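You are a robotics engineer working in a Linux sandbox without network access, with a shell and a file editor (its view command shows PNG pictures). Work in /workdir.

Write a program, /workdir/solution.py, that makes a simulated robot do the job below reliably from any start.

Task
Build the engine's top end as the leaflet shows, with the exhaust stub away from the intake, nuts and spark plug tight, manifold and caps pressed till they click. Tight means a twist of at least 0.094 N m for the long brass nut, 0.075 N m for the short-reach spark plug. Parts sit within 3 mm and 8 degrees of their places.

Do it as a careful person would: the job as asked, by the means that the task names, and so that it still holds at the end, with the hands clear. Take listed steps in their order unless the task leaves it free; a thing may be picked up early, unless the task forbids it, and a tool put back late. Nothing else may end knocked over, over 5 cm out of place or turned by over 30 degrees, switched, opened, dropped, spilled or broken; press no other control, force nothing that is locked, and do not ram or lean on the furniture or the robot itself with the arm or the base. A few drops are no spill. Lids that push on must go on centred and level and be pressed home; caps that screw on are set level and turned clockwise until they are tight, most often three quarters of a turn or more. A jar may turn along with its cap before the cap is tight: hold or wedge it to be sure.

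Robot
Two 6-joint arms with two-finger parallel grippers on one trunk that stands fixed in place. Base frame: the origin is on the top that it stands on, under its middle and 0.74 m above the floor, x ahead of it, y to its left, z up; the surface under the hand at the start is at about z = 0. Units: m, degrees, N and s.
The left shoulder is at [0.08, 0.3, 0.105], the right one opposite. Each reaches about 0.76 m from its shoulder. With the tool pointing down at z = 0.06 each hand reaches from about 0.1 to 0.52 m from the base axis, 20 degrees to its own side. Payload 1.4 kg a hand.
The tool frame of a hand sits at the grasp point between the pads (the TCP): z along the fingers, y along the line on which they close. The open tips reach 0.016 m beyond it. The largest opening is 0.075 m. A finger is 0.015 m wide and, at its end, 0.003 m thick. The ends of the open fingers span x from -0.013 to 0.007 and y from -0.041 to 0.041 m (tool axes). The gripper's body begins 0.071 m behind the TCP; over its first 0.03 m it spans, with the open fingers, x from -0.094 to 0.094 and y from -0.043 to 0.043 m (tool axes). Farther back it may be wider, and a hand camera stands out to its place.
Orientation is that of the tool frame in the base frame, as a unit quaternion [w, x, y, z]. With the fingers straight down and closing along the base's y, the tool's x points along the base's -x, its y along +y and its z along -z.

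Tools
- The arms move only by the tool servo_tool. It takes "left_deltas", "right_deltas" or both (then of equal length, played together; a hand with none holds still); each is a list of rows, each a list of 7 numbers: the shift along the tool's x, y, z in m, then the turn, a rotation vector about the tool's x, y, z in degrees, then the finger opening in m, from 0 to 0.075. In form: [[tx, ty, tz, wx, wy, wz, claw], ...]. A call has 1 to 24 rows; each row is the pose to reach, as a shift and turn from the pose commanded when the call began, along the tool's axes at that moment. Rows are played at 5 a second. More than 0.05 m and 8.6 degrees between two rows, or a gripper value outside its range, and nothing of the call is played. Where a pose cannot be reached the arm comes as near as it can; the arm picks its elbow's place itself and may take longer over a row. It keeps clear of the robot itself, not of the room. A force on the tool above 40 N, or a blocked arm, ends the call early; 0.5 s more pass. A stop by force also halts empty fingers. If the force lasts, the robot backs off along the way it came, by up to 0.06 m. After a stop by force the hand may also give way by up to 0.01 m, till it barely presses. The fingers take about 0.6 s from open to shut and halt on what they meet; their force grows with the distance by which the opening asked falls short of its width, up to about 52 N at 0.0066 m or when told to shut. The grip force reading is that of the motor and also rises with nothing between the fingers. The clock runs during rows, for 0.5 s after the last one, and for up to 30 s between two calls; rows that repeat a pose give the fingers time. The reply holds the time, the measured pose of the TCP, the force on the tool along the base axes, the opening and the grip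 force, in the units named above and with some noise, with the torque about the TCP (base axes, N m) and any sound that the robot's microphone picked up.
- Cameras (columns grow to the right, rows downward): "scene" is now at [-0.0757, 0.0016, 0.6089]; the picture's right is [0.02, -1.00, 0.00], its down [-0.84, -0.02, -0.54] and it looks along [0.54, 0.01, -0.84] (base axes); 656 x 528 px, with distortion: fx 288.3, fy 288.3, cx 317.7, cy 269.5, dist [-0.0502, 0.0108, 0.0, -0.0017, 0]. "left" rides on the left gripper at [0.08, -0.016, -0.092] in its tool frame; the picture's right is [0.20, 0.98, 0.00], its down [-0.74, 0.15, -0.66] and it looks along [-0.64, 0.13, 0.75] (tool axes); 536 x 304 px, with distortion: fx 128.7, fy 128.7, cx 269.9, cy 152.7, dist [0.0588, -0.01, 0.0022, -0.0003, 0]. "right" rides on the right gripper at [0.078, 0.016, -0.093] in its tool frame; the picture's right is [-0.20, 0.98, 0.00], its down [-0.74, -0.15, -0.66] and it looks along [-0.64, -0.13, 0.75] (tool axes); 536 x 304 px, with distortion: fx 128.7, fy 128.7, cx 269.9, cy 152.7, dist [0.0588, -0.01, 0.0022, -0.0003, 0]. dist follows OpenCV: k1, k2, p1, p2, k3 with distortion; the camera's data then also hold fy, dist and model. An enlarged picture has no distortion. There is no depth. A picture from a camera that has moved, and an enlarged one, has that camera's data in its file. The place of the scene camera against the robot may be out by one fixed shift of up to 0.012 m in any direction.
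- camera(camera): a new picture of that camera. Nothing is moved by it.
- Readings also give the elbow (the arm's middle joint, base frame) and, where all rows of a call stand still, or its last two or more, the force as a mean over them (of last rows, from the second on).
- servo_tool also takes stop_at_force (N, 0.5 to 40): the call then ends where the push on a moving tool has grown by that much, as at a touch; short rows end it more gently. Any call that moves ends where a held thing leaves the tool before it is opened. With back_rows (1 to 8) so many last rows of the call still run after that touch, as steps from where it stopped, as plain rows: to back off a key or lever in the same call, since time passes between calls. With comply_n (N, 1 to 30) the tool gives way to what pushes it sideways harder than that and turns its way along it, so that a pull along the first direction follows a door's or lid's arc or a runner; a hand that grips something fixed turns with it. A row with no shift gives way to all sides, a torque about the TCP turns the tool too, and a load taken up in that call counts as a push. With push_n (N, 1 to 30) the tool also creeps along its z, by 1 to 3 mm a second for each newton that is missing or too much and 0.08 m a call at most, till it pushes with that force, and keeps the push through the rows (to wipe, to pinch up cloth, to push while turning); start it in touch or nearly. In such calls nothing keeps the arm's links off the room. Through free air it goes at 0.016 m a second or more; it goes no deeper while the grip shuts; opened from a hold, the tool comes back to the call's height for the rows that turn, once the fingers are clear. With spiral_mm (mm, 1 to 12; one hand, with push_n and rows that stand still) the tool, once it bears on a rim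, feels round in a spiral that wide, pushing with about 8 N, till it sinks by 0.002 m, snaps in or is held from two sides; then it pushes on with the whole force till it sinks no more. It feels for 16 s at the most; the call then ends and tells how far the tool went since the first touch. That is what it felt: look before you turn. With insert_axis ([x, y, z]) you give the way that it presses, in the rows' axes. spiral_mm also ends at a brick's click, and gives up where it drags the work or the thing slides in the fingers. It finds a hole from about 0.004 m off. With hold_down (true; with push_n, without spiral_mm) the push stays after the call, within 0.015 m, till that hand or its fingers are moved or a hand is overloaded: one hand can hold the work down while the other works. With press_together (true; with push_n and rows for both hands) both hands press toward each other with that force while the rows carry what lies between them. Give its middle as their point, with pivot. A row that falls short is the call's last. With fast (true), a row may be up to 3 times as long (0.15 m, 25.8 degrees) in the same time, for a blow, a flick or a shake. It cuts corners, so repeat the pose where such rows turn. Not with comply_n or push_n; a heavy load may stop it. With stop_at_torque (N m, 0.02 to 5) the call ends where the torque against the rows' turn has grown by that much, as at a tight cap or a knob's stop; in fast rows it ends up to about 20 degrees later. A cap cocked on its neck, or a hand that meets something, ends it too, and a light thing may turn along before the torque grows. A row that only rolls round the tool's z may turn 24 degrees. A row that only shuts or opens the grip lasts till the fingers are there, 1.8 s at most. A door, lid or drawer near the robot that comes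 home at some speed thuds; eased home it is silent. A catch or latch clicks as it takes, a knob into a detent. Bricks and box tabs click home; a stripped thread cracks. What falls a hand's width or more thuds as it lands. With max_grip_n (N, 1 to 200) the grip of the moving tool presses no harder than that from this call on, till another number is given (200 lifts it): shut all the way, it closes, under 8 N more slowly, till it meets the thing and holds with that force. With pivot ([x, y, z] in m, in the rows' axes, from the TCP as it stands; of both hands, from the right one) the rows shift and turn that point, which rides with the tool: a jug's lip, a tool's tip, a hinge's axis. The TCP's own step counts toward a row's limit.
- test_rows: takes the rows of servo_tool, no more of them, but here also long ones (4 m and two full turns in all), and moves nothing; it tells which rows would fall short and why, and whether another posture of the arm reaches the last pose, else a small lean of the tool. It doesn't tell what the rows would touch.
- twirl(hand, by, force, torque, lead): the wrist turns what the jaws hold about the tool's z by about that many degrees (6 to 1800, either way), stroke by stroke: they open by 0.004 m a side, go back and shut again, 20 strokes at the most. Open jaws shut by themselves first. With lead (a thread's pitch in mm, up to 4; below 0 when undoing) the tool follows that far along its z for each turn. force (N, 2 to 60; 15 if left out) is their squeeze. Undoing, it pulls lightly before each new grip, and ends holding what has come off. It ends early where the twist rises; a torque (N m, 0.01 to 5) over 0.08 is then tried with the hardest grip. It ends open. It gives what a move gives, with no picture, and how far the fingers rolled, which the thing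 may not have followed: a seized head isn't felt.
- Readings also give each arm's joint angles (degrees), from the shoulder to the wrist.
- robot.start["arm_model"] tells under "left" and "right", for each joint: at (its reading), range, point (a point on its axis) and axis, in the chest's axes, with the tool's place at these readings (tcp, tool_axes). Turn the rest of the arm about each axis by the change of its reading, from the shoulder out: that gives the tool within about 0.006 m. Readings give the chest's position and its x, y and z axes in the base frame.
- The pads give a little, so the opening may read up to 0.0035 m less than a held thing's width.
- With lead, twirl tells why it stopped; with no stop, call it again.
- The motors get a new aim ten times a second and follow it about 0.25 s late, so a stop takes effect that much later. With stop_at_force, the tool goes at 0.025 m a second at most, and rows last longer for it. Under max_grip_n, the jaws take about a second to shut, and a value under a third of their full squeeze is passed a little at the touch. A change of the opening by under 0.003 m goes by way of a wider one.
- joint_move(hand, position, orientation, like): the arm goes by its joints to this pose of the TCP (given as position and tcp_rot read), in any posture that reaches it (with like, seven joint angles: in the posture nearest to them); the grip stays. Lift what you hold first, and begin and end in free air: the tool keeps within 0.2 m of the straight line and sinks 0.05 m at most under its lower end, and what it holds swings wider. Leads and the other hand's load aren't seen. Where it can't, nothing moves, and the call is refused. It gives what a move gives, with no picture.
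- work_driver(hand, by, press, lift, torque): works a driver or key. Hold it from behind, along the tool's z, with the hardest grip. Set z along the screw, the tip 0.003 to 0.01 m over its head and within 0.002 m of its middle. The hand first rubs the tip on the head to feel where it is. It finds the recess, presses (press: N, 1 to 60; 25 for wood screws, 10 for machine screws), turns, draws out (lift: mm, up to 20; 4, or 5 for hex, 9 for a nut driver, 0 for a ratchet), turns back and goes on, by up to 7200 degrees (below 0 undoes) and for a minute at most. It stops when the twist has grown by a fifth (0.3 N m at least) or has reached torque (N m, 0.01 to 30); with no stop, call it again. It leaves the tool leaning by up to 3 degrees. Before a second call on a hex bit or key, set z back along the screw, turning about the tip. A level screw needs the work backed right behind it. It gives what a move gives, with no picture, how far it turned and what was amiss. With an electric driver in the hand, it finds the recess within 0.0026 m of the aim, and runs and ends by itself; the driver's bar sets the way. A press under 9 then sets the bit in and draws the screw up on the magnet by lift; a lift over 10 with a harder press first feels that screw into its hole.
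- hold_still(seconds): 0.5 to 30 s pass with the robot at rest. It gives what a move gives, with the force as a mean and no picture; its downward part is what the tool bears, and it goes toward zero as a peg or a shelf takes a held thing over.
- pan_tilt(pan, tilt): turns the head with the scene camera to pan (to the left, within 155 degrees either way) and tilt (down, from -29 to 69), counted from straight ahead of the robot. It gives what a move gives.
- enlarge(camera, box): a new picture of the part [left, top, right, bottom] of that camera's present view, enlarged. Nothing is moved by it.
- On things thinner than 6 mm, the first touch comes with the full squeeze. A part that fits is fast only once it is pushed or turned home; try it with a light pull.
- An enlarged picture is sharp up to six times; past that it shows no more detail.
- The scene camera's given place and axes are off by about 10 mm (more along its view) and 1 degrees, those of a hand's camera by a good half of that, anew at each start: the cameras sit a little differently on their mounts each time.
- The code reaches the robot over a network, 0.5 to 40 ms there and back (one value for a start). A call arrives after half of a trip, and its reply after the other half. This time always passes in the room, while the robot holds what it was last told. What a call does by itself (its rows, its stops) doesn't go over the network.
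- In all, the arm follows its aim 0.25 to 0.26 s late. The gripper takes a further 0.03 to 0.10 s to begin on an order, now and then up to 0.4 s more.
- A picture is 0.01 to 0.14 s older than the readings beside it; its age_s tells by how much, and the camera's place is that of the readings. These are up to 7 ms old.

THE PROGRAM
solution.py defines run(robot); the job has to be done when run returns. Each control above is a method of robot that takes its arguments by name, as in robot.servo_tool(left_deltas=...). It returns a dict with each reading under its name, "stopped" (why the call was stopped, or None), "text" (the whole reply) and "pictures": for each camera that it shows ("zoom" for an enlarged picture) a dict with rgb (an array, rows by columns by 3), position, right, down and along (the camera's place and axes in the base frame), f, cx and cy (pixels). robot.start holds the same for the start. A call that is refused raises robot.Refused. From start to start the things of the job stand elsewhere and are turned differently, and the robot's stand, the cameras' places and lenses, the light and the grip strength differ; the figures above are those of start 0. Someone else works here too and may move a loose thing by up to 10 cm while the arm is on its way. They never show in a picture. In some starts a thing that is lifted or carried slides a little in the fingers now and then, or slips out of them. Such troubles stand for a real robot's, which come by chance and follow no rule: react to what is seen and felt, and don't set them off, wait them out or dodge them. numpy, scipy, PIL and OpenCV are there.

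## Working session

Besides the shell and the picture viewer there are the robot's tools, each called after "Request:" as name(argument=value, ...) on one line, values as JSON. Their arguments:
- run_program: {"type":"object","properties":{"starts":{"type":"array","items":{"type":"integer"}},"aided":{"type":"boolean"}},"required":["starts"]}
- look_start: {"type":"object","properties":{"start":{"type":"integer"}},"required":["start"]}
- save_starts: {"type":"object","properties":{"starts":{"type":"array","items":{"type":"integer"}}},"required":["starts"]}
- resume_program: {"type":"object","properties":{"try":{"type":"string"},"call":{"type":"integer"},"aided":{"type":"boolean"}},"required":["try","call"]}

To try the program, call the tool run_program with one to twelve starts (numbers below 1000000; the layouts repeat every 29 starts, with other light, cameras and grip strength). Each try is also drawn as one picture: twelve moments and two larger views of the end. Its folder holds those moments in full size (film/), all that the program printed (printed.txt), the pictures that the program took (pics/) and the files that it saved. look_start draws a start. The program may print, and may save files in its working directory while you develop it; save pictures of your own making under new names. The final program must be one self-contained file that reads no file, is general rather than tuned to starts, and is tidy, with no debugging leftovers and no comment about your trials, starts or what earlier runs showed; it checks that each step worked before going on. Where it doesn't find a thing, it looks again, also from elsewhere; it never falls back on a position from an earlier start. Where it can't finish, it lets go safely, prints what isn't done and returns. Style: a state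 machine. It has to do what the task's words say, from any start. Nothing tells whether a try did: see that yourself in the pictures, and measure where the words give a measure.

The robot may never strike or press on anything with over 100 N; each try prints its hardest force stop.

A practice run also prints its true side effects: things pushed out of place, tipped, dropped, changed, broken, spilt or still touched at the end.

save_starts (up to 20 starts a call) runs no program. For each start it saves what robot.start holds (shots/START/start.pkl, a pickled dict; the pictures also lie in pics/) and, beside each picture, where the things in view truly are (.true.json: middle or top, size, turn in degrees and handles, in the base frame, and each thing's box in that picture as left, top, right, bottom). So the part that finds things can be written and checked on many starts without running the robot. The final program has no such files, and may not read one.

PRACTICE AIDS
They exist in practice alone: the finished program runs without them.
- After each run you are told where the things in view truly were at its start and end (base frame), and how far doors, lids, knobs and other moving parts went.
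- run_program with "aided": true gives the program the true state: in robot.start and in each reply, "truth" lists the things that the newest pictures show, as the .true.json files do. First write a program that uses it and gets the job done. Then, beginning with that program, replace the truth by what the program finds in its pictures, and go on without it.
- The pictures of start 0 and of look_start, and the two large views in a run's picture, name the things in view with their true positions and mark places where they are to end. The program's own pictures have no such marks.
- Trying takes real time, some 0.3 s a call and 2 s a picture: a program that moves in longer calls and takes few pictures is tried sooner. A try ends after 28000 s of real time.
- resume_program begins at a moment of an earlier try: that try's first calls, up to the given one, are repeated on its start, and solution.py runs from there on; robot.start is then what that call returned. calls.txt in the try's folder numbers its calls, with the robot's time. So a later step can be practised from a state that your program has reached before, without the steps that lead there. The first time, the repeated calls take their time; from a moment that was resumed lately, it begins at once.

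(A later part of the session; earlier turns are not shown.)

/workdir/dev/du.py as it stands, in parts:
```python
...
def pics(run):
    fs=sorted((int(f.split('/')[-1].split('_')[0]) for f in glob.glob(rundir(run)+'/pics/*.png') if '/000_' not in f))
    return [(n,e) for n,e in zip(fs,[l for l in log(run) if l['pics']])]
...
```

```bash
cd /workdir; cat dev/ba3.py dev/ba4.py dev/f2.py dev/cal2.py mont.py mp.py lt.py; ls runs
```

```text
from du import *
src('acd'); exec(open('bal.py').read())
exec(open('f2.py').read().split("if __name__")[0].split("exec(open('bal.py').read())")[1])
PF,MT=pickle.load(open('f2.pkl','rb'))
GR=both(70,**PF)+block(100,130,-90,-59).at(-43)
def make(pw,pl,py,pz,bi,br,bz,sx,sy,sr,tz,tc,tr,dw,dl,dz,dt,dc,cw,cl,pr,pt,pc,g1,g2,g3,g4,iy,ir,ih,jr,jz,hw,hl,bw,bl,bh,az,ar,ax,vr,vx,hr,hx,fr,f0,f1,cr,th):
    S=block(pw,pl,0,pz,step=4).at(0,-py)
    for a in (-1,1):
        for b in (-1,1):
            S+=prism(circle(br,pz,6),bz).at(a*(pw/2-bi),b*(pl/2-bi)-py).where(lambda x,y,z:z>bz-.1)
            S+=lathe([(sr,dz),(sr,tz-tc),(tr,tz),(0,tz)],16).at(a*sx,b*sy).where(lambda x,y,z:abs(z-tz+tc)>0.2)
            if a!=b: S+=rim(circle(cr,dz,16)).at(a*sx,b*sy)
    S+=block(dw,dl,dz-dt,dz,dc).where(lambda x,y,z:z>dz-1)+block(cw,cl,pz,dz-dt,4)
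    S+=lathe([(pr,dz),(pr,pt-pc),(pr-2,pt),(0,pt)],32)+sum(rim(circle(pr+.1,g,32)) for g in (g1,g2,g3,g4))
    S+=lathe([(ir,bh),(ir,ih),(jr,ih),(jr,jz),(0,jz)],32).at(0,-iy)+rim(oblong(hw,hl,jz)).at(0,-iy)
    S+=block(bw,bl,pz,bh,5).at(0,-bl/2).where(lambda x,y,z:z<bh-4)
    S+=lathe([(0,-f1),(fr,-f1),(fr,-f0),(0,-f0)],32).moved(shift(0,0,az)@turn(1,-90))
    S+=lathe([(vr,cw/2),(vr,vx),(hr,vx),(hr,hx),(ar,hx),(ar,ax),(0,ax)],32).moved(shift(0,0,az)@turn(1,-90))
    return S
P,_=pickle.load(open('ba2.pkl','rb')); P.update(dt=6,cw=52,cl=72,g1=113,g2=111,g3=109,g4=107,cr=5.5,th=0)
V=[];N=[]
for s in (0,1,2,3,4,6,8,9,10,12,16,17):
    sc=[]
    for n,e in pics((6,s)):
        if e['tag'][0]!='engine': continue
        h,E=e['tag'][1:3]; v=View(load((6,s),n)); v.E=1000*E; v.h=h; v.s=s
        if h!='scene':
            v.tool=tool(e,h); v.M=nudged(inv(v.tool)@v.read,MT[s,h]); v.T=shift(*-v.E)@v.tool@v.M; v.aim=e['tag'][3]
        else: v.T=shift(*-v.E)@v.read
        oth=lambda v:[(GR,v.T@inv(v.M))] if v.h!='scene' else []
        q=locate(v,make(**P),oth(v)); sc.append(round(q,2))
        if q>0.33: V.append(v)
    print(s,sc)
P=bundle(make,P,V[::5],fixed=('pl','pz','dt','th'),reaches=(6,4,4,3,3),others=oth)
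S=make(**P); out=[]
for v in V:
    T=v.T; f=Fit([(v,*outline(S,np.eye(4),v.eye,oth(v),1200),lambda x:inv(nudged(T,x)))],[20]*3+[5]*3,5); v.T=nudged(T,f.x)
    out.append({k:getattr(v,k,None) for k in ('s','h','E','T','M','tool','read','aim')}|dict(info=f.information,score=f.score))
pickle.dump((P,out),open('ba3.pkl','wb'))
from du import *
src('acd'); exec(open('bal.py').read())
exec('def make'+open('ba3.py').read().split('def make')[1].split('P,_=')[0]); emake=make
exec(open('f2.py').read().split("if __name__")[0].split("exec(open('bal.py').read())")[1])
PF,MT=pickle.load(open('f2.pkl','rb')); GR=both(70,**PF)+block(100,130,-90,-59).at(-43)
PE,out=pickle.load(open('ba3.pkl','rb')); EN=emake(**PE)
def make(ax,ay,aw,al,bx,by,bw,bl,z,si,sr,sz,rx,ry,rw,rl,rz,gx,gw,gl,g0,g1,gd,cx,cy,cr,ci,cz,dx,dy,dr,di,dz,px,p0,p1,pr,pz):
    S=EN
    for x,y,w,l in ((ax,ay,aw,al),(bx,by,bw,bl)):
        S=S+block(w,l,0,z,step=3).at(x,y).where(lambda x,y,z:z>8)+sum(prism(circle(sr,z,12),sz).at(x+a*(w/2-si),y+b*(l/2-si)) for a in(-1,1) for b in(-1,1))
    S=S+block(rw,rl,z,rz).at(rx,ry)+sum(block(gl,gw,z,rz).at(gx,g+k*gd) for g in(g0,g1) for k in(-1,1))
    S=S+lathe([(cr,z),(cr,cz),(ci,cz),(ci,z)]).at(cx,cy)+lathe([(dr,z),(dr,dz),(di,dz),(di,z)]).at(dx,dy)
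    return S+sum(prism(circle(pr,z,12),pz).at(px,p) for p in (p0,p1))
P=dict(ax=-18,ay=230,aw=164,al=220,bx=-8,by=-290,bw=184,bl=200,z=9,si=7,sr=3.5,sz=10,rx=31,ry=230,rw=7,rl=190,rz=17,gx=-54,gw=6,gl=72,g0=175,g1=285,gd=22,cx=48,cy=-230,cr=14,ci=7,cz=21,dx=47,dy=-352,dr=22,di=15,dz=28,px=-17,p0=-220,p1=-270,pr=3,pz=15)
V=[]
for o in out:
    if o['s'] not in (0,1,6,12): continue
    if o['h']=='scene':
        ok=[]
        for n,e in pics((6,o['s'])):
            if e['tag'][0]=='tile':
                v=View(load((6,o['s']),n)); v.T=o['T']; v.h='scene'
                if v.shows(v.project(np.array([[0,0,50.],[0,230,9],[0,-290,9]])),30).sum()>=1 and v.shows(v.project(np.array([[0,100,9],[0,-150,9]])),30).any(): V.append(v)
    else:
        for n,e in pics((6,o['s'])):
            if e['tag'][:2]==('engine',o['h']) and np.allclose(tool(e,o['h']),o['tool']):
                v=View(load((6,o['s']),n)); v.T=o['T']; v.M=o['M']; v.h=o['h']; V.append(v)
oth=lambda v:[(GR,v.T@inv(v.M))] if v.h!='scene' else []
P=bundle(make,P,V,fixed=('z','rz'),reaches=(8,6,4,4,3,3),others=oth,sp=1)
S=make(**P)
ims=[over(v,S,1) for v in V if v.h=='scene'][:2]
o=[o for o in out if o['h']=='scene' and o['s']==10][0]
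for k in (8,9,10):
    n=[n for n,e in pics((6,10)) if e['tag'][0]=='tile'][k]; 
    if k!=8: ims.append(load((6,10),n)['rgb'][:,:,::-1])
mont(ims,2,'../tmp/a.png')
from du import *
src('acd'); exec(open('bal.py').read())
def finger(x0,r0,t0,x1,r1,t1,i1,z1,x2,r2,t2,i2,z2,x3,r3,t3,i3,z3,ra,za,o3,o2):
    rows=[(-60,x3,r3-5,i3+1,t3,o3),(z3,x3,r3,i3,t3,o3),(z2,x2,r2,i2,t2,o2),(z1,x1,r1,i1,t1,0),(za,x0,ra,0,t0+.3,0),(16,x0,r0,0,t0,0)]
    rings=[np.array([(x-o,t,z),(r,t,z),(r,i,z),(x,i,z)]) for z,x,r,i,t,o in rows]
    rings.append(np.broadcast_to(rings[-1].mean(0),(4,3)))
    return loft(rings,2).where(lambda x,y,z:z>-50)
P=dict(x0=5.5,r0=-5,t0=2.4,x1=6,r1=-17,t1=4.5,i1=0,z1=-6,x2=6,r2=-25,t2=7.5,i2=1,z2=-20,x3=6,r3=-40,t3=25,i3=4,z3=-48,ra=-8,za=12,o3=2,o2=0)
def both(w,**P):
    F=finger(**P).at(0,w/2); return F+F.moved(np.diag([1.,-1,1,1]))
if __name__=='__main__':
  G=[]
  for s in (0,1,2,3,4,6,8,9,10,12,16,17):
    for h in SIDE:
        V=[]
        for n,e in pics((6,s)):
            if e['tag'][:2]==('own',h):
                v=View(load((6,s),n)); v.M=inv(tool(e,h))@v.read; v.w=1000*e[h+'_grip_width']; V.append(v)
        best=None
        ol=[outline(both(v.w,**P),np.eye(4),v.M[:3,3]) for v in V]
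        for dz in range(-20,21,4):
            sc=sum(v.slide(*v.trace(inv(v.M@shift(0,0,dz)),*o),45) for v,o in zip(V,ol)); j,i=np.unravel_index(sc.argmax(),sc.shape)
            if best is None or sc.max()>best[0]: best=(sc.max(),np.r_[-(np.array([i,j])-45)*(108-dz)/V[0].f,dz])
        f=Fit([(v,*o,lambda x,v=v:inv(v.M@shift(*best[1])@nudged(np.eye(4),x))) for v,o in zip(V,ol)],[8]*3+[.03]*3,10)
        for v in V: v.T=v.M@shift(*best[1])@nudged(np.eye(4),f.x)
        print(s,h,round(f.score,2),(best[1]+f.x[:3]).round(1),f.x[3:].round(2),end=' | ')
        G.append((s,h,V))
  keys=[k for k in P if k not in('x0','i1','za')]; n=len(keys)
  P={k:v+0.00137*(1+i%5)*(k in keys) for i,(k,v) in enumerate(P.items())}
  for reach in (8,6,6,4,4,3,3):
    Js,pl,st=[],[],[]; cache={}
    for g,(s,h,V) in enumerate(G):
        for v in V:
            if v.w not in cache:
                S=both(v.w,**P); cache[v.w]=S,[(both(v.w,**{**P,k:P[k]+1e-5}).edges[:,0]-S.edges[:,0])/1e-5 for k in keys]
            S,dS=cache[v.w]
            ch=vis_idx(S,np.eye(4),v.eye); uv,nm=v.trace(inv(v.T),S.edges[ch,0],S.edges[ch,1]); ok=v.shows(uv); ch,uv,nm=ch[ok],uv[ok],nm[ok]; p=S.edges[ch,0]
            J=np.zeros((len(ch),n+6*len(G)))
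            for j in range(n): J[:,j]=((v.project(p+0.01*dS[j][ch])-uv)*nm).sum(1)/0.01
            for j in range(6): J[:,n+6*g+j]=((v.pixels(apply(inv(nudged(v.T,0.01*np.eye(6)[j])),p))-uv)*nm).sum(1)/0.01
            a,b=v.crossings(uv,nm,reach); Js.append(J);pl.append(a);st.append(b)
    J,pl,st=map(np.concatenate,(Js,pl,st)); step=np.zeros(J.shape[1])
    x0=np.r_[np.zeros(n),np.concatenate([gap(V[0].M,V[0].T) for s,h,V in G])]; pr=np.r_[[.3]*n,np.tile([0,0,0,20,20,20],len(G))]
    for sg in np.geomspace(reach/2,max(0.7,reach/6),6):
        sh=st*np.exp(-0.5*((pl-(J@step)[:,None])/sg)**2); t=sh.sum(1)+1e-9; w=t/(t+0.3)
        step=np.linalg.solve(J.T@(J*w[:,None])+np.diag(pr+.01),J.T@(w*(sh*pl).sum(1)/t)-pr*x0)
    for j,k in enumerate(keys): P[k]+=step[j]
    for g,(s,h,V) in enumerate(G):
        for v in V: v.T=nudged(v.T,step[n+6*g:n+6*g+6])
  print({k:round(float(v),1) for k,v in P.items()},w.mean())
  D=np.array([gap(V[0].M,V[0].T) for s,h,V in G]); print(D.mean(0),D.std(0),D[:2])
  pickle.dump((P,{(s,h):gap(V[0].M,V[0].T) for s,h,V in G}),open('f2.pkl','wb'))
  mont([over(v,both(v.w,**P),2)[:,150:900] for v in (G[1][2][0],G[1][2][2],G[4][2][1],G[6][2][2])],2,'../tmp/a.png',0.9)
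from du import *
src('acd')
from scipy.optimize import least_squares
P,out=pickle.load(open('ba3.pkl','rb')); X=[];R=[]
for s in sorted({o['s'] for o in out}):
    D=[o for o in out if o['s']==s and o['h']!='scene']
    for o in D: o['q']=joints(o['h'],o['tool']); o['tau']=burden(chain(o['h'],o['q']),0)
    def res(x):
        r=[]
        for o in D:
            k=o['h']=='right'; p=x[3+18*k:21+18*k]
            r.append(gap(chain(o['h'],o['q']+p[:6]+p[6:12]*o['tau'])[-1]@nudged(np.eye(4),p[12:18]),shift(o['E'][0]+x[0],o['E'][1]+x[1])@turn(2,x[2])@o['T']@inv(o['M']))*[1,1,1,4,4,4]/0.6)
        r.append(x[3:]/np.tile(np.r_[[2]*6,[.3,.3,.3,2,2,2],[.7]*3,[.2]*3],2))
        return np.concatenate(r)
    f=least_squares(res,np.zeros(39),loss='soft_l1'); r=f.fun[:6*len(D)].reshape(-1,6)*.6/[1,1,1,4,4,4]
    print(s,(D[0]['E'][:2]+f.x[:2]).round(1),f.x[2].round(2),'rms',np.sqrt((r**2).mean(0)).round(2),f.x[3:9].round(1),f.x[21:27].round(1)); X+=list(f.x[3:].reshape(2,18)); R.append(r)
print(np.mean(X,0).reshape(3,6).round(2),np.std(X,0).reshape(3,6).round(2),sep='\n')
E=[]
for o in out:
    if o['h']!='scene': a=o['aim'].copy(); a[:3,3]*=1000; E.append(gap(a,o['tool']))
print('aim err',np.sqrt(np.mean(np.square(E),0)))
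import sys, cv2, numpy as np
def mont(files, cols, out, scale=1.0):
    ims=[cv2.imread(f) if isinstance(f,str) else f for f in files]
    if scale!=1: ims=[cv2.resize(i,None,fx=scale,fy=scale,interpolation=cv2.INTER_CUBIC if scale>1 else cv2.INTER_AREA) for i in ims]
    h=max(i.shape[0] for i in ims); w=max(i.shape[1] for i in ims)
    rows=(len(ims)+cols-1)//cols
    M=np.zeros((rows*h,cols*w,3),np.uint8)
    for k,i in enumerate(ims):
        M[(k//cols)*h:(k//cols)*h+i.shape[0],(k%cols)*w:(k%cols)*w+i.shape[1]]=i
    cv2.imwrite(out,M)
if __name__=='__main__':
    mont(sys.argv[4:],int(sys.argv[2]),sys.argv[1],float(sys.argv[3]))
import sys,glob
from mont import mont
out,cols,scale,run=sys.argv[1:5]
d=sorted(glob.glob(f'/workdir/runs/{run}*'))[0]
mont([glob.glob(f'{d}/pics/{int(n):03d}_*.png')[0] for n in sys.argv[5:]],int(cols),f'/workdir/tmp/{out}.png',float(scale))
import json,glob
def things(s):
    out=[]
    for c in ('scene','left','right'):
        for t in json.load(open(f'shots/{s}/pics/000_{c}.true.json'))['things']:
            t.pop('box',None)
            if t not in out: out.append(t)
    return out
if __name__=='__main__':
    from collections import defaultdict
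    D=defaultdict(list)
    for s in range(20):
        for t in things(s): D[t['name']].append((s,t))
    for n,l in D.items():
        print(n, {tuple(t['size']) for s,t in l}, {k for s,t in l for k in t})
        print('   ',' | '.join(f"{s}:{int(t['centre'][0]*1000)},{int(t['centre'][1]*1000)},{int(t['foot_top_z'][0]*1000)}"+(f" y{t['yaw']:.0f}" if 'gasket' in n or 'cyl' in n or 'reed' in n else '')+(f" T{t['tilt']}" if t['tilt'] else '') for s,t in l))
002_start0
003_start0
003_start1
003_start2
003_start3
004_start0
005_start0
006_start0
006_start1
006_start10
006_start12
006_start16
006_start17
006_start2
006_start3
006_start4
006_start6
006_start8
006_start9
```

View /workdir/start0/pics/000_scene.png

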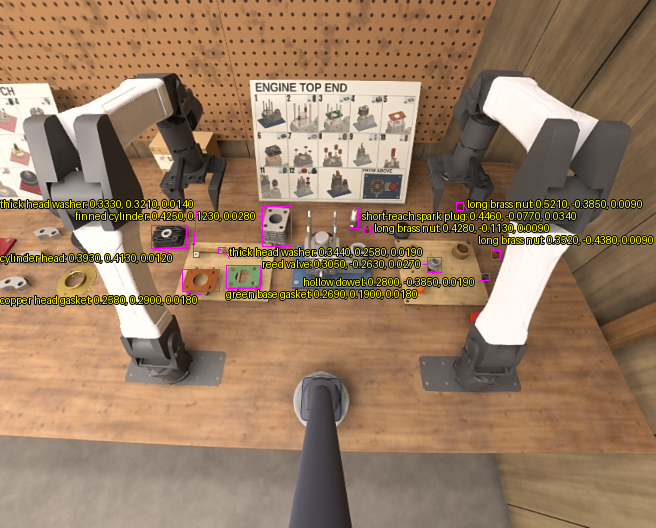

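```bash
cd /workdir; python mp.py a 3 1.0 005 61 65 68 72 75 79 84 88 91 96 99 103; python mp.py b 3 1.0 005 106 110 113 118 121 125 128 132 135 139 142 145; ls runs/005_start0/pics | grep png | tr '\n' ' '; python lt.py | cut -c1-1500
```

```text
000_left.png 000_right.png 000_scene.png 003_zoom.png 005_zoom.png 008_zoom.png 010_zoom.png 012_zoom.png 016_zoom.png 018_zoom.png 020_zoom.png 022_zoom.png 025_zoom.png 028_zoom.png 032_zoom.png 036_zoom.png 040_zoom.png 043_zoom.png 047_zoom.png 050_zoom.png 055_zoom.png 061_zoom.png 065_zoom.png 068_zoom.png 072_zoom.png 075_zoom.png 079_zoom.png 084_zoom.png 088_zoom.png 091_zoom.png 096_zoom.png 099_zoom.png 103_zoom.png 106_zoom.png 110_zoom.png 113_zoom.png 118_zoom.png 121_zoom.png 125_zoom.png 128_zoom.png 132_zoom.png 135_zoom.png 139_zoom.png 142_zoom.png 145_zoom.png 150_zoom.png 153_zoom.png 156_zoom.png 160_zoom.png 163_zoom.png 166_zoom.png 171_zoom.png hollow dowel {(0.01, 0.01, 0.019)} {'yaw', 'foot_top_z', 'centre', 'tilt', 'name', 'size'}
    0:487,-166,0 | 0:280,-385,9 | 1:97,-169,0 | 1:155,-52,0 | 2:363,7,0 | 2:408,37,0 | 3:420,-215,0 | 3:335,-146,9 | 4:359,63,0 | 5:64,-69,0 | 5:410,155,0 | 6:342,-332,9 | 6:321,-360,9 | 7:182,-38,0 | 7:148,126,0 | 8:498,-169,0 | 8:294,-332,9 | 9:357,-296,9 | 9:400,63,0 | 10:420,-23,0 | 10:497,-5,0 | 11:210,114,0 | 11:341,-270,9 | 12:244,-181,9 | 12:409,-199,-2 T90 | 13:296,-328,9 | 13:143,-92,0 | 14:377,-241,0 | 14:55,-84,0 | 15:419,-326,0 | 15:318,-208,0 | 16:125,-436,0 | 16:475,-110,0 | 17:317,-264,9 | 17:453,-249,0 | 18:434,-299,0 | 18:148,-292,0 | 19:251,-176,9 | 19:378,-406,0
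green base gasket {(0.078, 0.058, 0.001)} {'yaw', 'foot_top_z', 'centre', 'tilt', 'name', 'size'}
    0:269,190,17 y-86 | 1:207,280,17 y-90 | 2:219,285,17 y-96 | 3:257,280,17 y-90 | 4:207,180,17 y-90 | 5:257,280,17 y-90 | 6:287,134,17 y-89 | 7:260,286,17 y-87 | 8:257,137,17 y-92 | 9:261,232,17 y-88 | 10:258,230,17 y-90 | 11:257,230,17 y-90 | 12:260,236,17 y-89 | 13:257,130,17 y-90 | 14:233,230,17 y-91 | 15:280,133,17 y-89 | 16:266,141,17 y-88 | 17:266,234,17 y-92 | 18:268,140,17 y-88 | 19:274,239,17 y-92
finned cylinder {(0.093, 0.058, 0.056)} {'yaw', 'foot_top_z', 'centre', 'tilt', 'name', 'size'}
    0:425,123,0 y174 | 1:374,-8,0 y57 | 2:406,289,0 y43 | 3:437,494,0 y109 | 4:-18,126,0 y-169 | 5:429,274,0 y-180 | 6:461,-183,0 y94 | 7:452,245,0 y-137 | 8:440,123,0 y163 | 9:442,199,0 y68 | 10:443,290,0 y145 | 11:389,436,0 y8 | 12:458,220,0 y-72 | 13:468,312,0 y-24 | 14:407,186,0 y70 | 15:171,-38,0 y53 | 16:457,-15,0 y109 | 17:20,122,0 y-40 | 18:456,9,0 y-41 | 19:444,226,0 y-41
copper head gasket {(0.078, 0.058, 0.001)} {'yaw', 'foot_top_z', 'centre', 'tilt', 'name', 'size'}
    0:258,290,17 y-90 | 1:236,379,9 y-98 T11 | 2:235,387,17 y-94 | 3:258,390,17 y-90 | 4:231,287,17 y-94 | 5:258,390,17 y-90 | 6:258,240,17 y-90 | 7:258,390,17 y-90 | 8:258,240,17 y-90 | 9:281,329,17 y-95 | 10:269,328,17 y-90 | 11:284,333,17 y-86 | 12:274,333,17 y-94 | 13:259,238,17 y-87 | 14:227,338,17 y-93 | 15:277,229,17 y-88 | 16:258,240,17 y-90 | 17:266,333,17 y-96 | 18:269,236,17 y-93 | 19:258,340,17 y-90
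cylinder head {(0.078, 0.058, 0.024)} {'yaw', 'foot_top_z', 'centre', 'tilt', 'name', 'size'}
    0:393,413,0 y-84 | 1:388,195,0 y138 | 2:397,118,0 y7 | 3:421,178,0 y53 | 4:368,365,0 y53 | 5:419,474,0 y-84 | 6:536,256,0 y29 | 7:444,362,0 y118 | 8:90,130,0 y-120 | 9:509,342,0 y-12 | 10:429,440,0 y-155 | 11:523,380,0 y65 | 12:269,484,0 y-102 | 13:420,84,0 y-151 | 14:506,369,0 y139 | 15:417,83,0 y-79 | 16:435,124,0 y-149 | 17:412,474,0 y71 | 18:510,335,0 y-146 | 19:466,340,0 y96
thick head washer {(0.015, 0.015, 0.003)} {'yaw', 'foot_top_z', 'centre', 'tilt', 'name', 'size'}
    0:333,321,9 T27 | 0:344,258,17 | 0:345,211,17 | 0:329,158,9 | 1:295,407,17 | 1:295,359,17 | 1:295,311,17 | 1:264,302,9 | 2:295,407,17 | 2:295,359,17 | 2:295,311,17 | 2:283,264,9 T27 | 3:346,407,17 | 3:315,360,9 | 3:316,327,9 | 3:330,289,9 | 4:295,307,17 | 4:295,259,17 | 4:295,211,17 | 4:281,165,9 | 5:333,415,9 | 5:310,352,9 | 5:329,294,9 | 5:331,250,9 | 6:345,257,17 | 6:328,223,9 | 6:345,145,17 | 6:345,115,17 | 7:315,412,9 | 7:333,365,9 | 7:330,294,9 | 7:345,263,17 | 8:331,268,9 | 8:330,198,9 | 8:311,150,9 | 8:345,113,17 | 9:345,354,17 | 9:345,309,17 | 9:345,267,17 | 9:333,235,9 T27 | 10:328,359,9 | 10:333,318,9 | 10:345,261,17 | 10:329,222,9 | 11:345,357,17 | 11:345,309,17 | 11:332,250,9 | 11:345,213,17 | 12:346,362,17 | 12:345,309,17 | 12:316,251,9 | 12:345,213,17 | 13:332,256,9 | 13:313,148,9 | 13:345,161,17 | 13:345,113,17 | 14:296,351,17 | 14:295,309,17 | 14:295,261,17 | 14:295,213,17 | 15:345,257,17 | 15:345,209,17 | 15:333,171,9 | 15:345,113,17 | 16:345,257,17 | 16:332,195,9 | 16:345,161,17 | 16:345,113,17 | 17:345,357,17 | 17:345,309,17 | 17:329,249,9 | 17:331,198,9 | 18:331,258,9 | 18:345,225,17 | 18:329,157,9 | 18:331,122,9 | 19:332,351,9 | 19:345,309,17 | 19:345,261,17 | 19:332,223,9
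reed valve {(0.032, 0.032, 0.035)} {'yaw', 'foot_top_z', 'centre', 'tilt', 'name', 'size'}
    0:305,-263,9 y134 | 1:400,-125,0 y-4 | 2:98,99,0 y89 | 3:230,-53,-12 y-179 T54 | 4:34,-131,-12 y-34 T54 | 5:482,4,0 y-22 | 6:514,-316,0 y86 | 7:222,-352,0 y-112 | 8:268,-486,0 y-77 | 9:364,-224,9 y-161 | 10:266,-78,0 y-99 T180 | 11:370,-59,8 y36 | 12:71,-96,0 y14 | 13:439,-197,0 y-154 | 14:412,-112,0 y-79 | 16:113,-175,0 y-137 | 17:342,-194,9 y-51 | 18:459,-91,0 y-87 | 19:435,-151,0 y-64
long brass nut {(0.013, 0.015, 0.018)} {'yaw', 'foot_top_z', 'centre', 'tilt', 'name', 'size'}
    0:428,-113,0 | 0:352,-438,0 | 0:521,-385,0 | 0:357,-56,8 | 1:285,-358,0 | 1:74,-29,0 | 1:211,-177,9 | 1:280,-138,9 | 2:230,-194,9 | 2:118,-197,0 | 2:310,-146,9 | 2:185,-36,0 | 3:464,-260,0 | 3:91,-158,0 | 3:184,187,0 | 4:209,-169,0 T90 | 4:386,-12,0 | 4:309,-151,0 | 4:194,-226,9 | 5:426,77,0 | 5:229,-366,0 | 5:199,40,0 | 5:92,-141,0 | 6:135,-70,0 | 6:196,-120,0 | 6:193,-28,0 | 7:364,-338,0 | 7:294,-233,9 | 7:416,-64,0 | 7:94,-172,0 | 8:408,-64,0 | 8:629,-369,0 | 8:449,-307,0 | 8:220,-160,0 | 9:114,-238,0 | 9:496,-235,0 | 9:490,-346,0 | 9:123,-57,0 | 10:467,73,0 | 10:400,-63,0 | 10:175,-158,0 | 10:153,49,0 | 11:198,21,0 | 11:448,-250,0 | 11:162,-120,0 | 12:501,-14,0 | 12:421,-26,0 | 12:399,70,0 | 12:130,10,0 | 13:194,-116,0 | 13:363,-321,9 | 13:310,-470,0 | 14:465,-367,0 | 14:329,-97,0 | 14:264,-244,9 | 14:121,0,0 | 15:488,-214,0 | 15:437,-12,0 | 15:387,-181,0 | 15:104,-119,0 | 16:380,-177,-3 T90 | 16:187,-55,0 | 16:190,-111,0 | 16:264,-271,9 | 17:227,-99,0 | 17:365,-107,0 | 17:391,-53,-3 T90 | 17:255,-175,9 | 18:506,-132,0 | 18:489,-189,0 | 18:413,-123,0 | 18:446,-214,0 | 19:458,22,0 | 19:410,16,0 | 19:448,-73,0 | 19:164,-127,0
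short-reach spark plug {(0.021, 0.024, 0.068)} {'yaw', 'foot_top_z', 'centre', 'tilt', 'name', 'size'}
    0:446,-77,0 | 1:223,-121,9 | 2:206,-103,9 | 3:412,-81,0 | 4:130,98,0 | 5:257,-125,9 | 6:435,-329,0 | 7:162,1,0 | 8:488,-341,0 | 9:54,-207,13 T4 | 10:63,-206,14 T3 | 11:423,20,0 | 12:335,-260,9 | 13:204,-47,0 | 14:399,19,0 | 15:439,-112,0 | 16:303,58,-3 T82 | 17:489,-324,0 | 18:268,-90,8 | 19:188,-78,0
orange suppressor cap {(0.02, 0.02, 0.043)} {'yaw', 'foot_top_z', 'centre', 'tilt', 'name', 'size'}
    3:87,-79,0 | 4:386,-66,0 | 6:350,-206,0 | 11:427,-32,0 | 13:158,-227,0 | 15:249,-93,8
```

View /workdir/tmp/a.png

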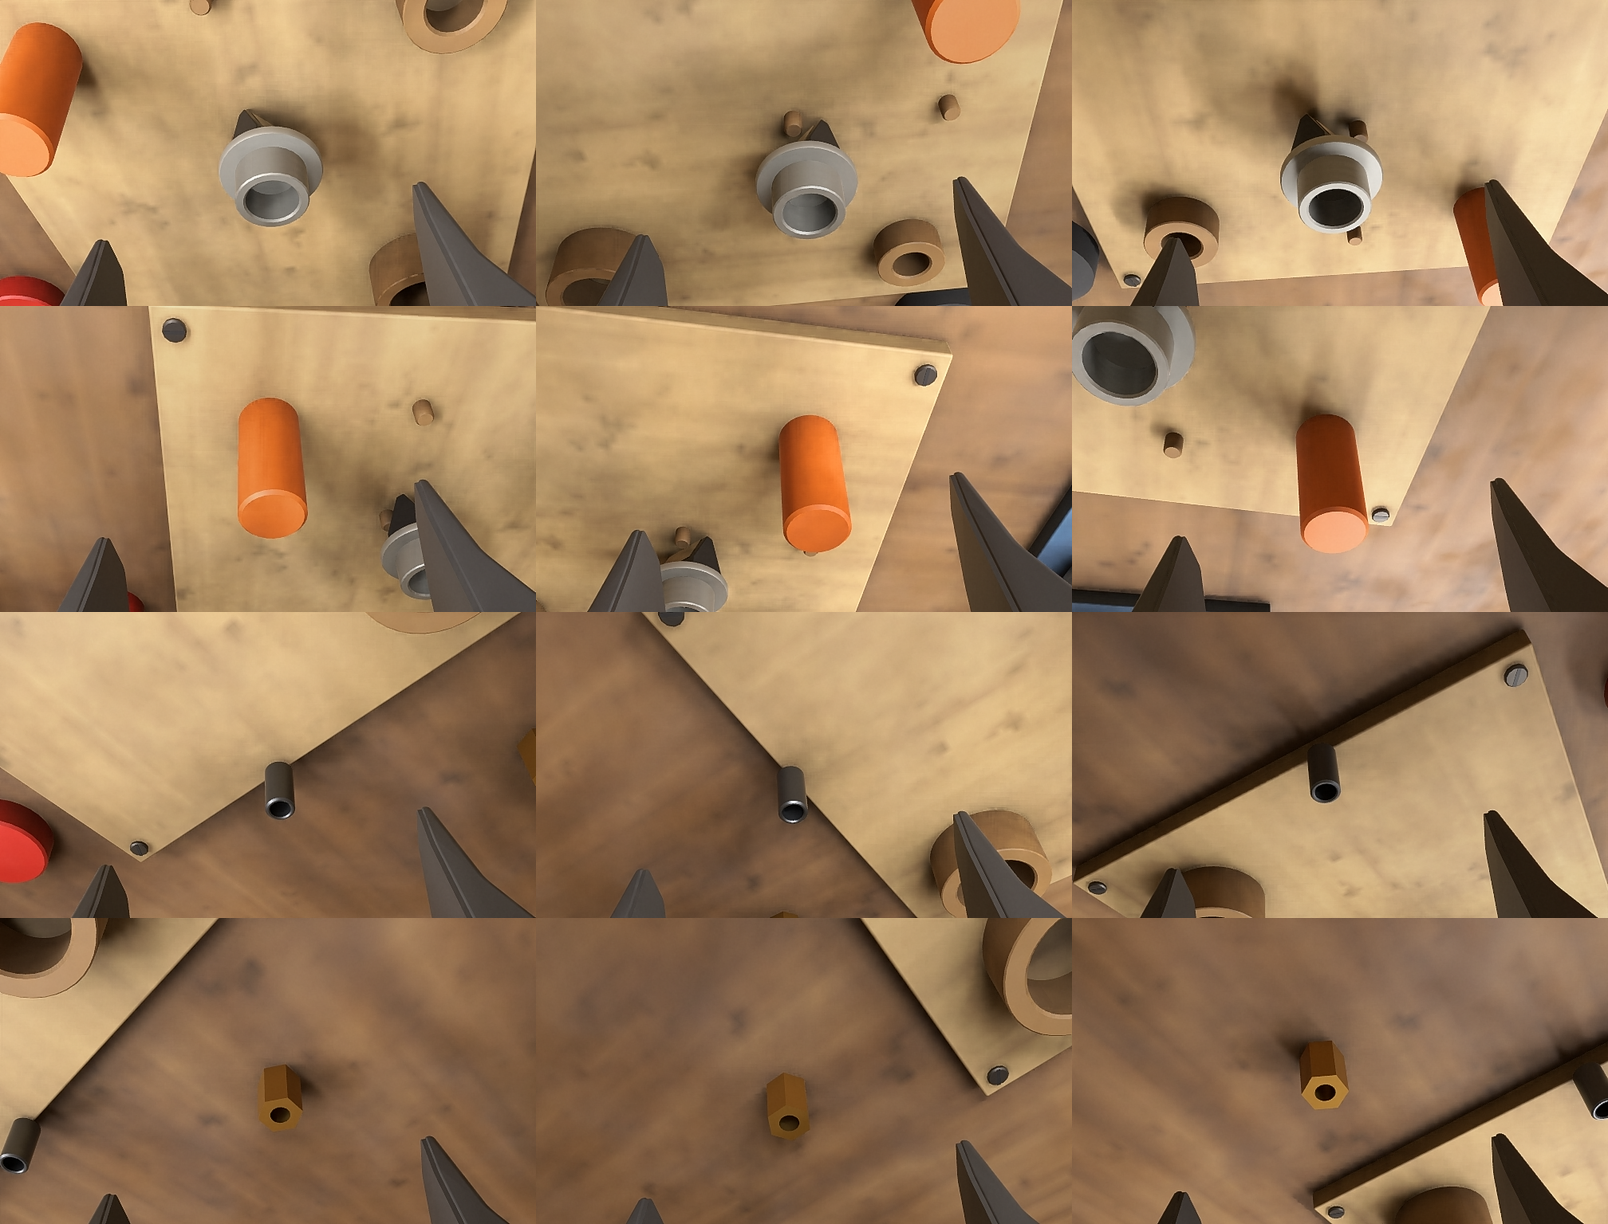

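View /workdir/tmp/b.png

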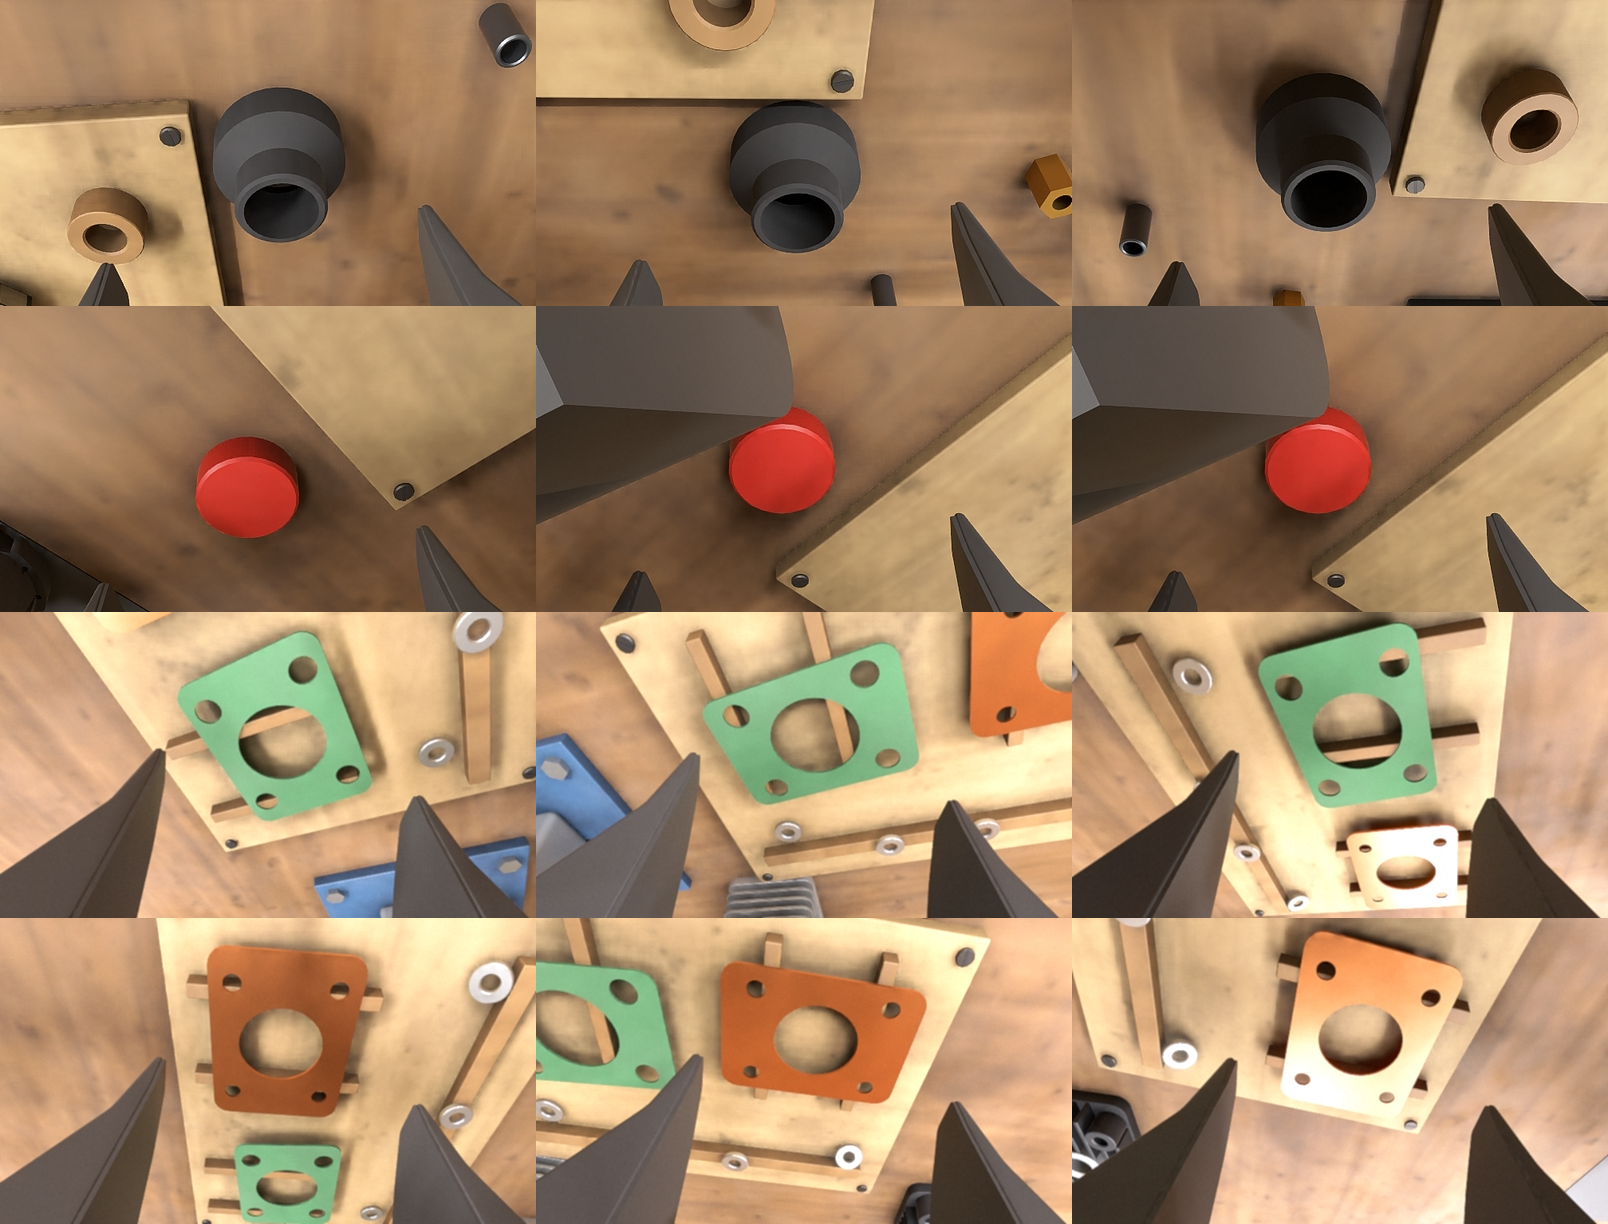

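```bash
cd /workdir; python mp.py a 3 1.0 005 150 153 156 160 163 166 171 47 50 55 40 43; cd dev; python -c "
from du import *
for n,e in pics('005'): print(n,e['tag'],e['call'][1].get('camera'))
"
```

```text
3 ('own', 'left', 0) left
5 ('own', 'left', 0.012) left
8 ('own', 'left', 0.035) left
10 ('own', 'left', 0.058) left
12 ('own', 'left', 0.075) left
16 ('own', 'right', 0) right
18 ('own', 'right', 0.012) right
20 ('own', 'right', 0.035) right
22 ('own', 'right', 0.058) right
25 ('own', 'right', 0.075) right
28 ('grip',) scene
32 ('grip',) scene
36 ('grip',) scene
40 ('grip',) scene
43 ('grip',) scene
47 ('grip',) scene
50 ('grip',) scene
55 ('grip',) scene
61 ('reed', 'right', 0.305, -0.263, 0.027) right
65 ('reed', 'right', 0.305, -0.263, 0.027) right
68 ('reed', 'right', 0.305, -0.263, 0.027) right
72 ('cap', 'right', 0.246, -0.224, 0.031) right
75 ('cap', 'right', 0.246, -0.224, 0.031) right
79 ('cap', 'right', 0.246, -0.224, 0.031) right
84 ('dowel', 'right', 0.28, -0.385, 0.019) right
88 ('dowel', 'right', 0.28, -0.385, 0.019) right
91 ('dowel', 'right', 0.28, -0.385, 0.019) right
96 ('nut', 'right', 0.352, -0.438, 0.009) right
99 ('nut', 'right', 0.352, -0.438, 0.009) right
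103 ('nut', 'right', 0.352, -0.438, 0.009) right
106 ('manifold', 'right', 0.42, -0.2, 0.015) right
110 ('manifold', 'right', 0.42, -0.2, 0.015) right
113 ('manifold', 'right', 0.42, -0.2, 0.015) right
118 ('red', 'right', 0.185, -0.35, 0.008) right
121 ('red', 'right', 0.185, -0.35, 0.008) right
125 ('red', 'right', 0.185, -0.35, 0.008) right
128 ('green', 'left', 0.269, 0.19, 0.018) left
132 ('green', 'left', 0.269, 0.19, 0.018) left
135 ('green', 'left', 0.269, 0.19, 0.018) left
139 ('copper', 'left', 0.258, 0.29, 0.018) left
142 ('copper', 'left', 0.258, 0.29, 0.018) left
145 ('copper', 'left', 0.258, 0.29, 0.018) left
150 ('washer', 'left', 0.344, 0.258, 0.019) left
153 ('washer', 'left', 0.344, 0.258, 0.019) left
156 ('washer', 'left', 0.344, 0.258, 0.019) left
160 ('head', 'left', 0.393, 0.413, 0.012) left
163 ('head', 'left', 0.393, 0.413, 0.012) left
166 ('head', 'left', 0.393, 0.413, 0.012) left
171 ('cyl', 'left', 0.425, 0.123, 0.028) left
```

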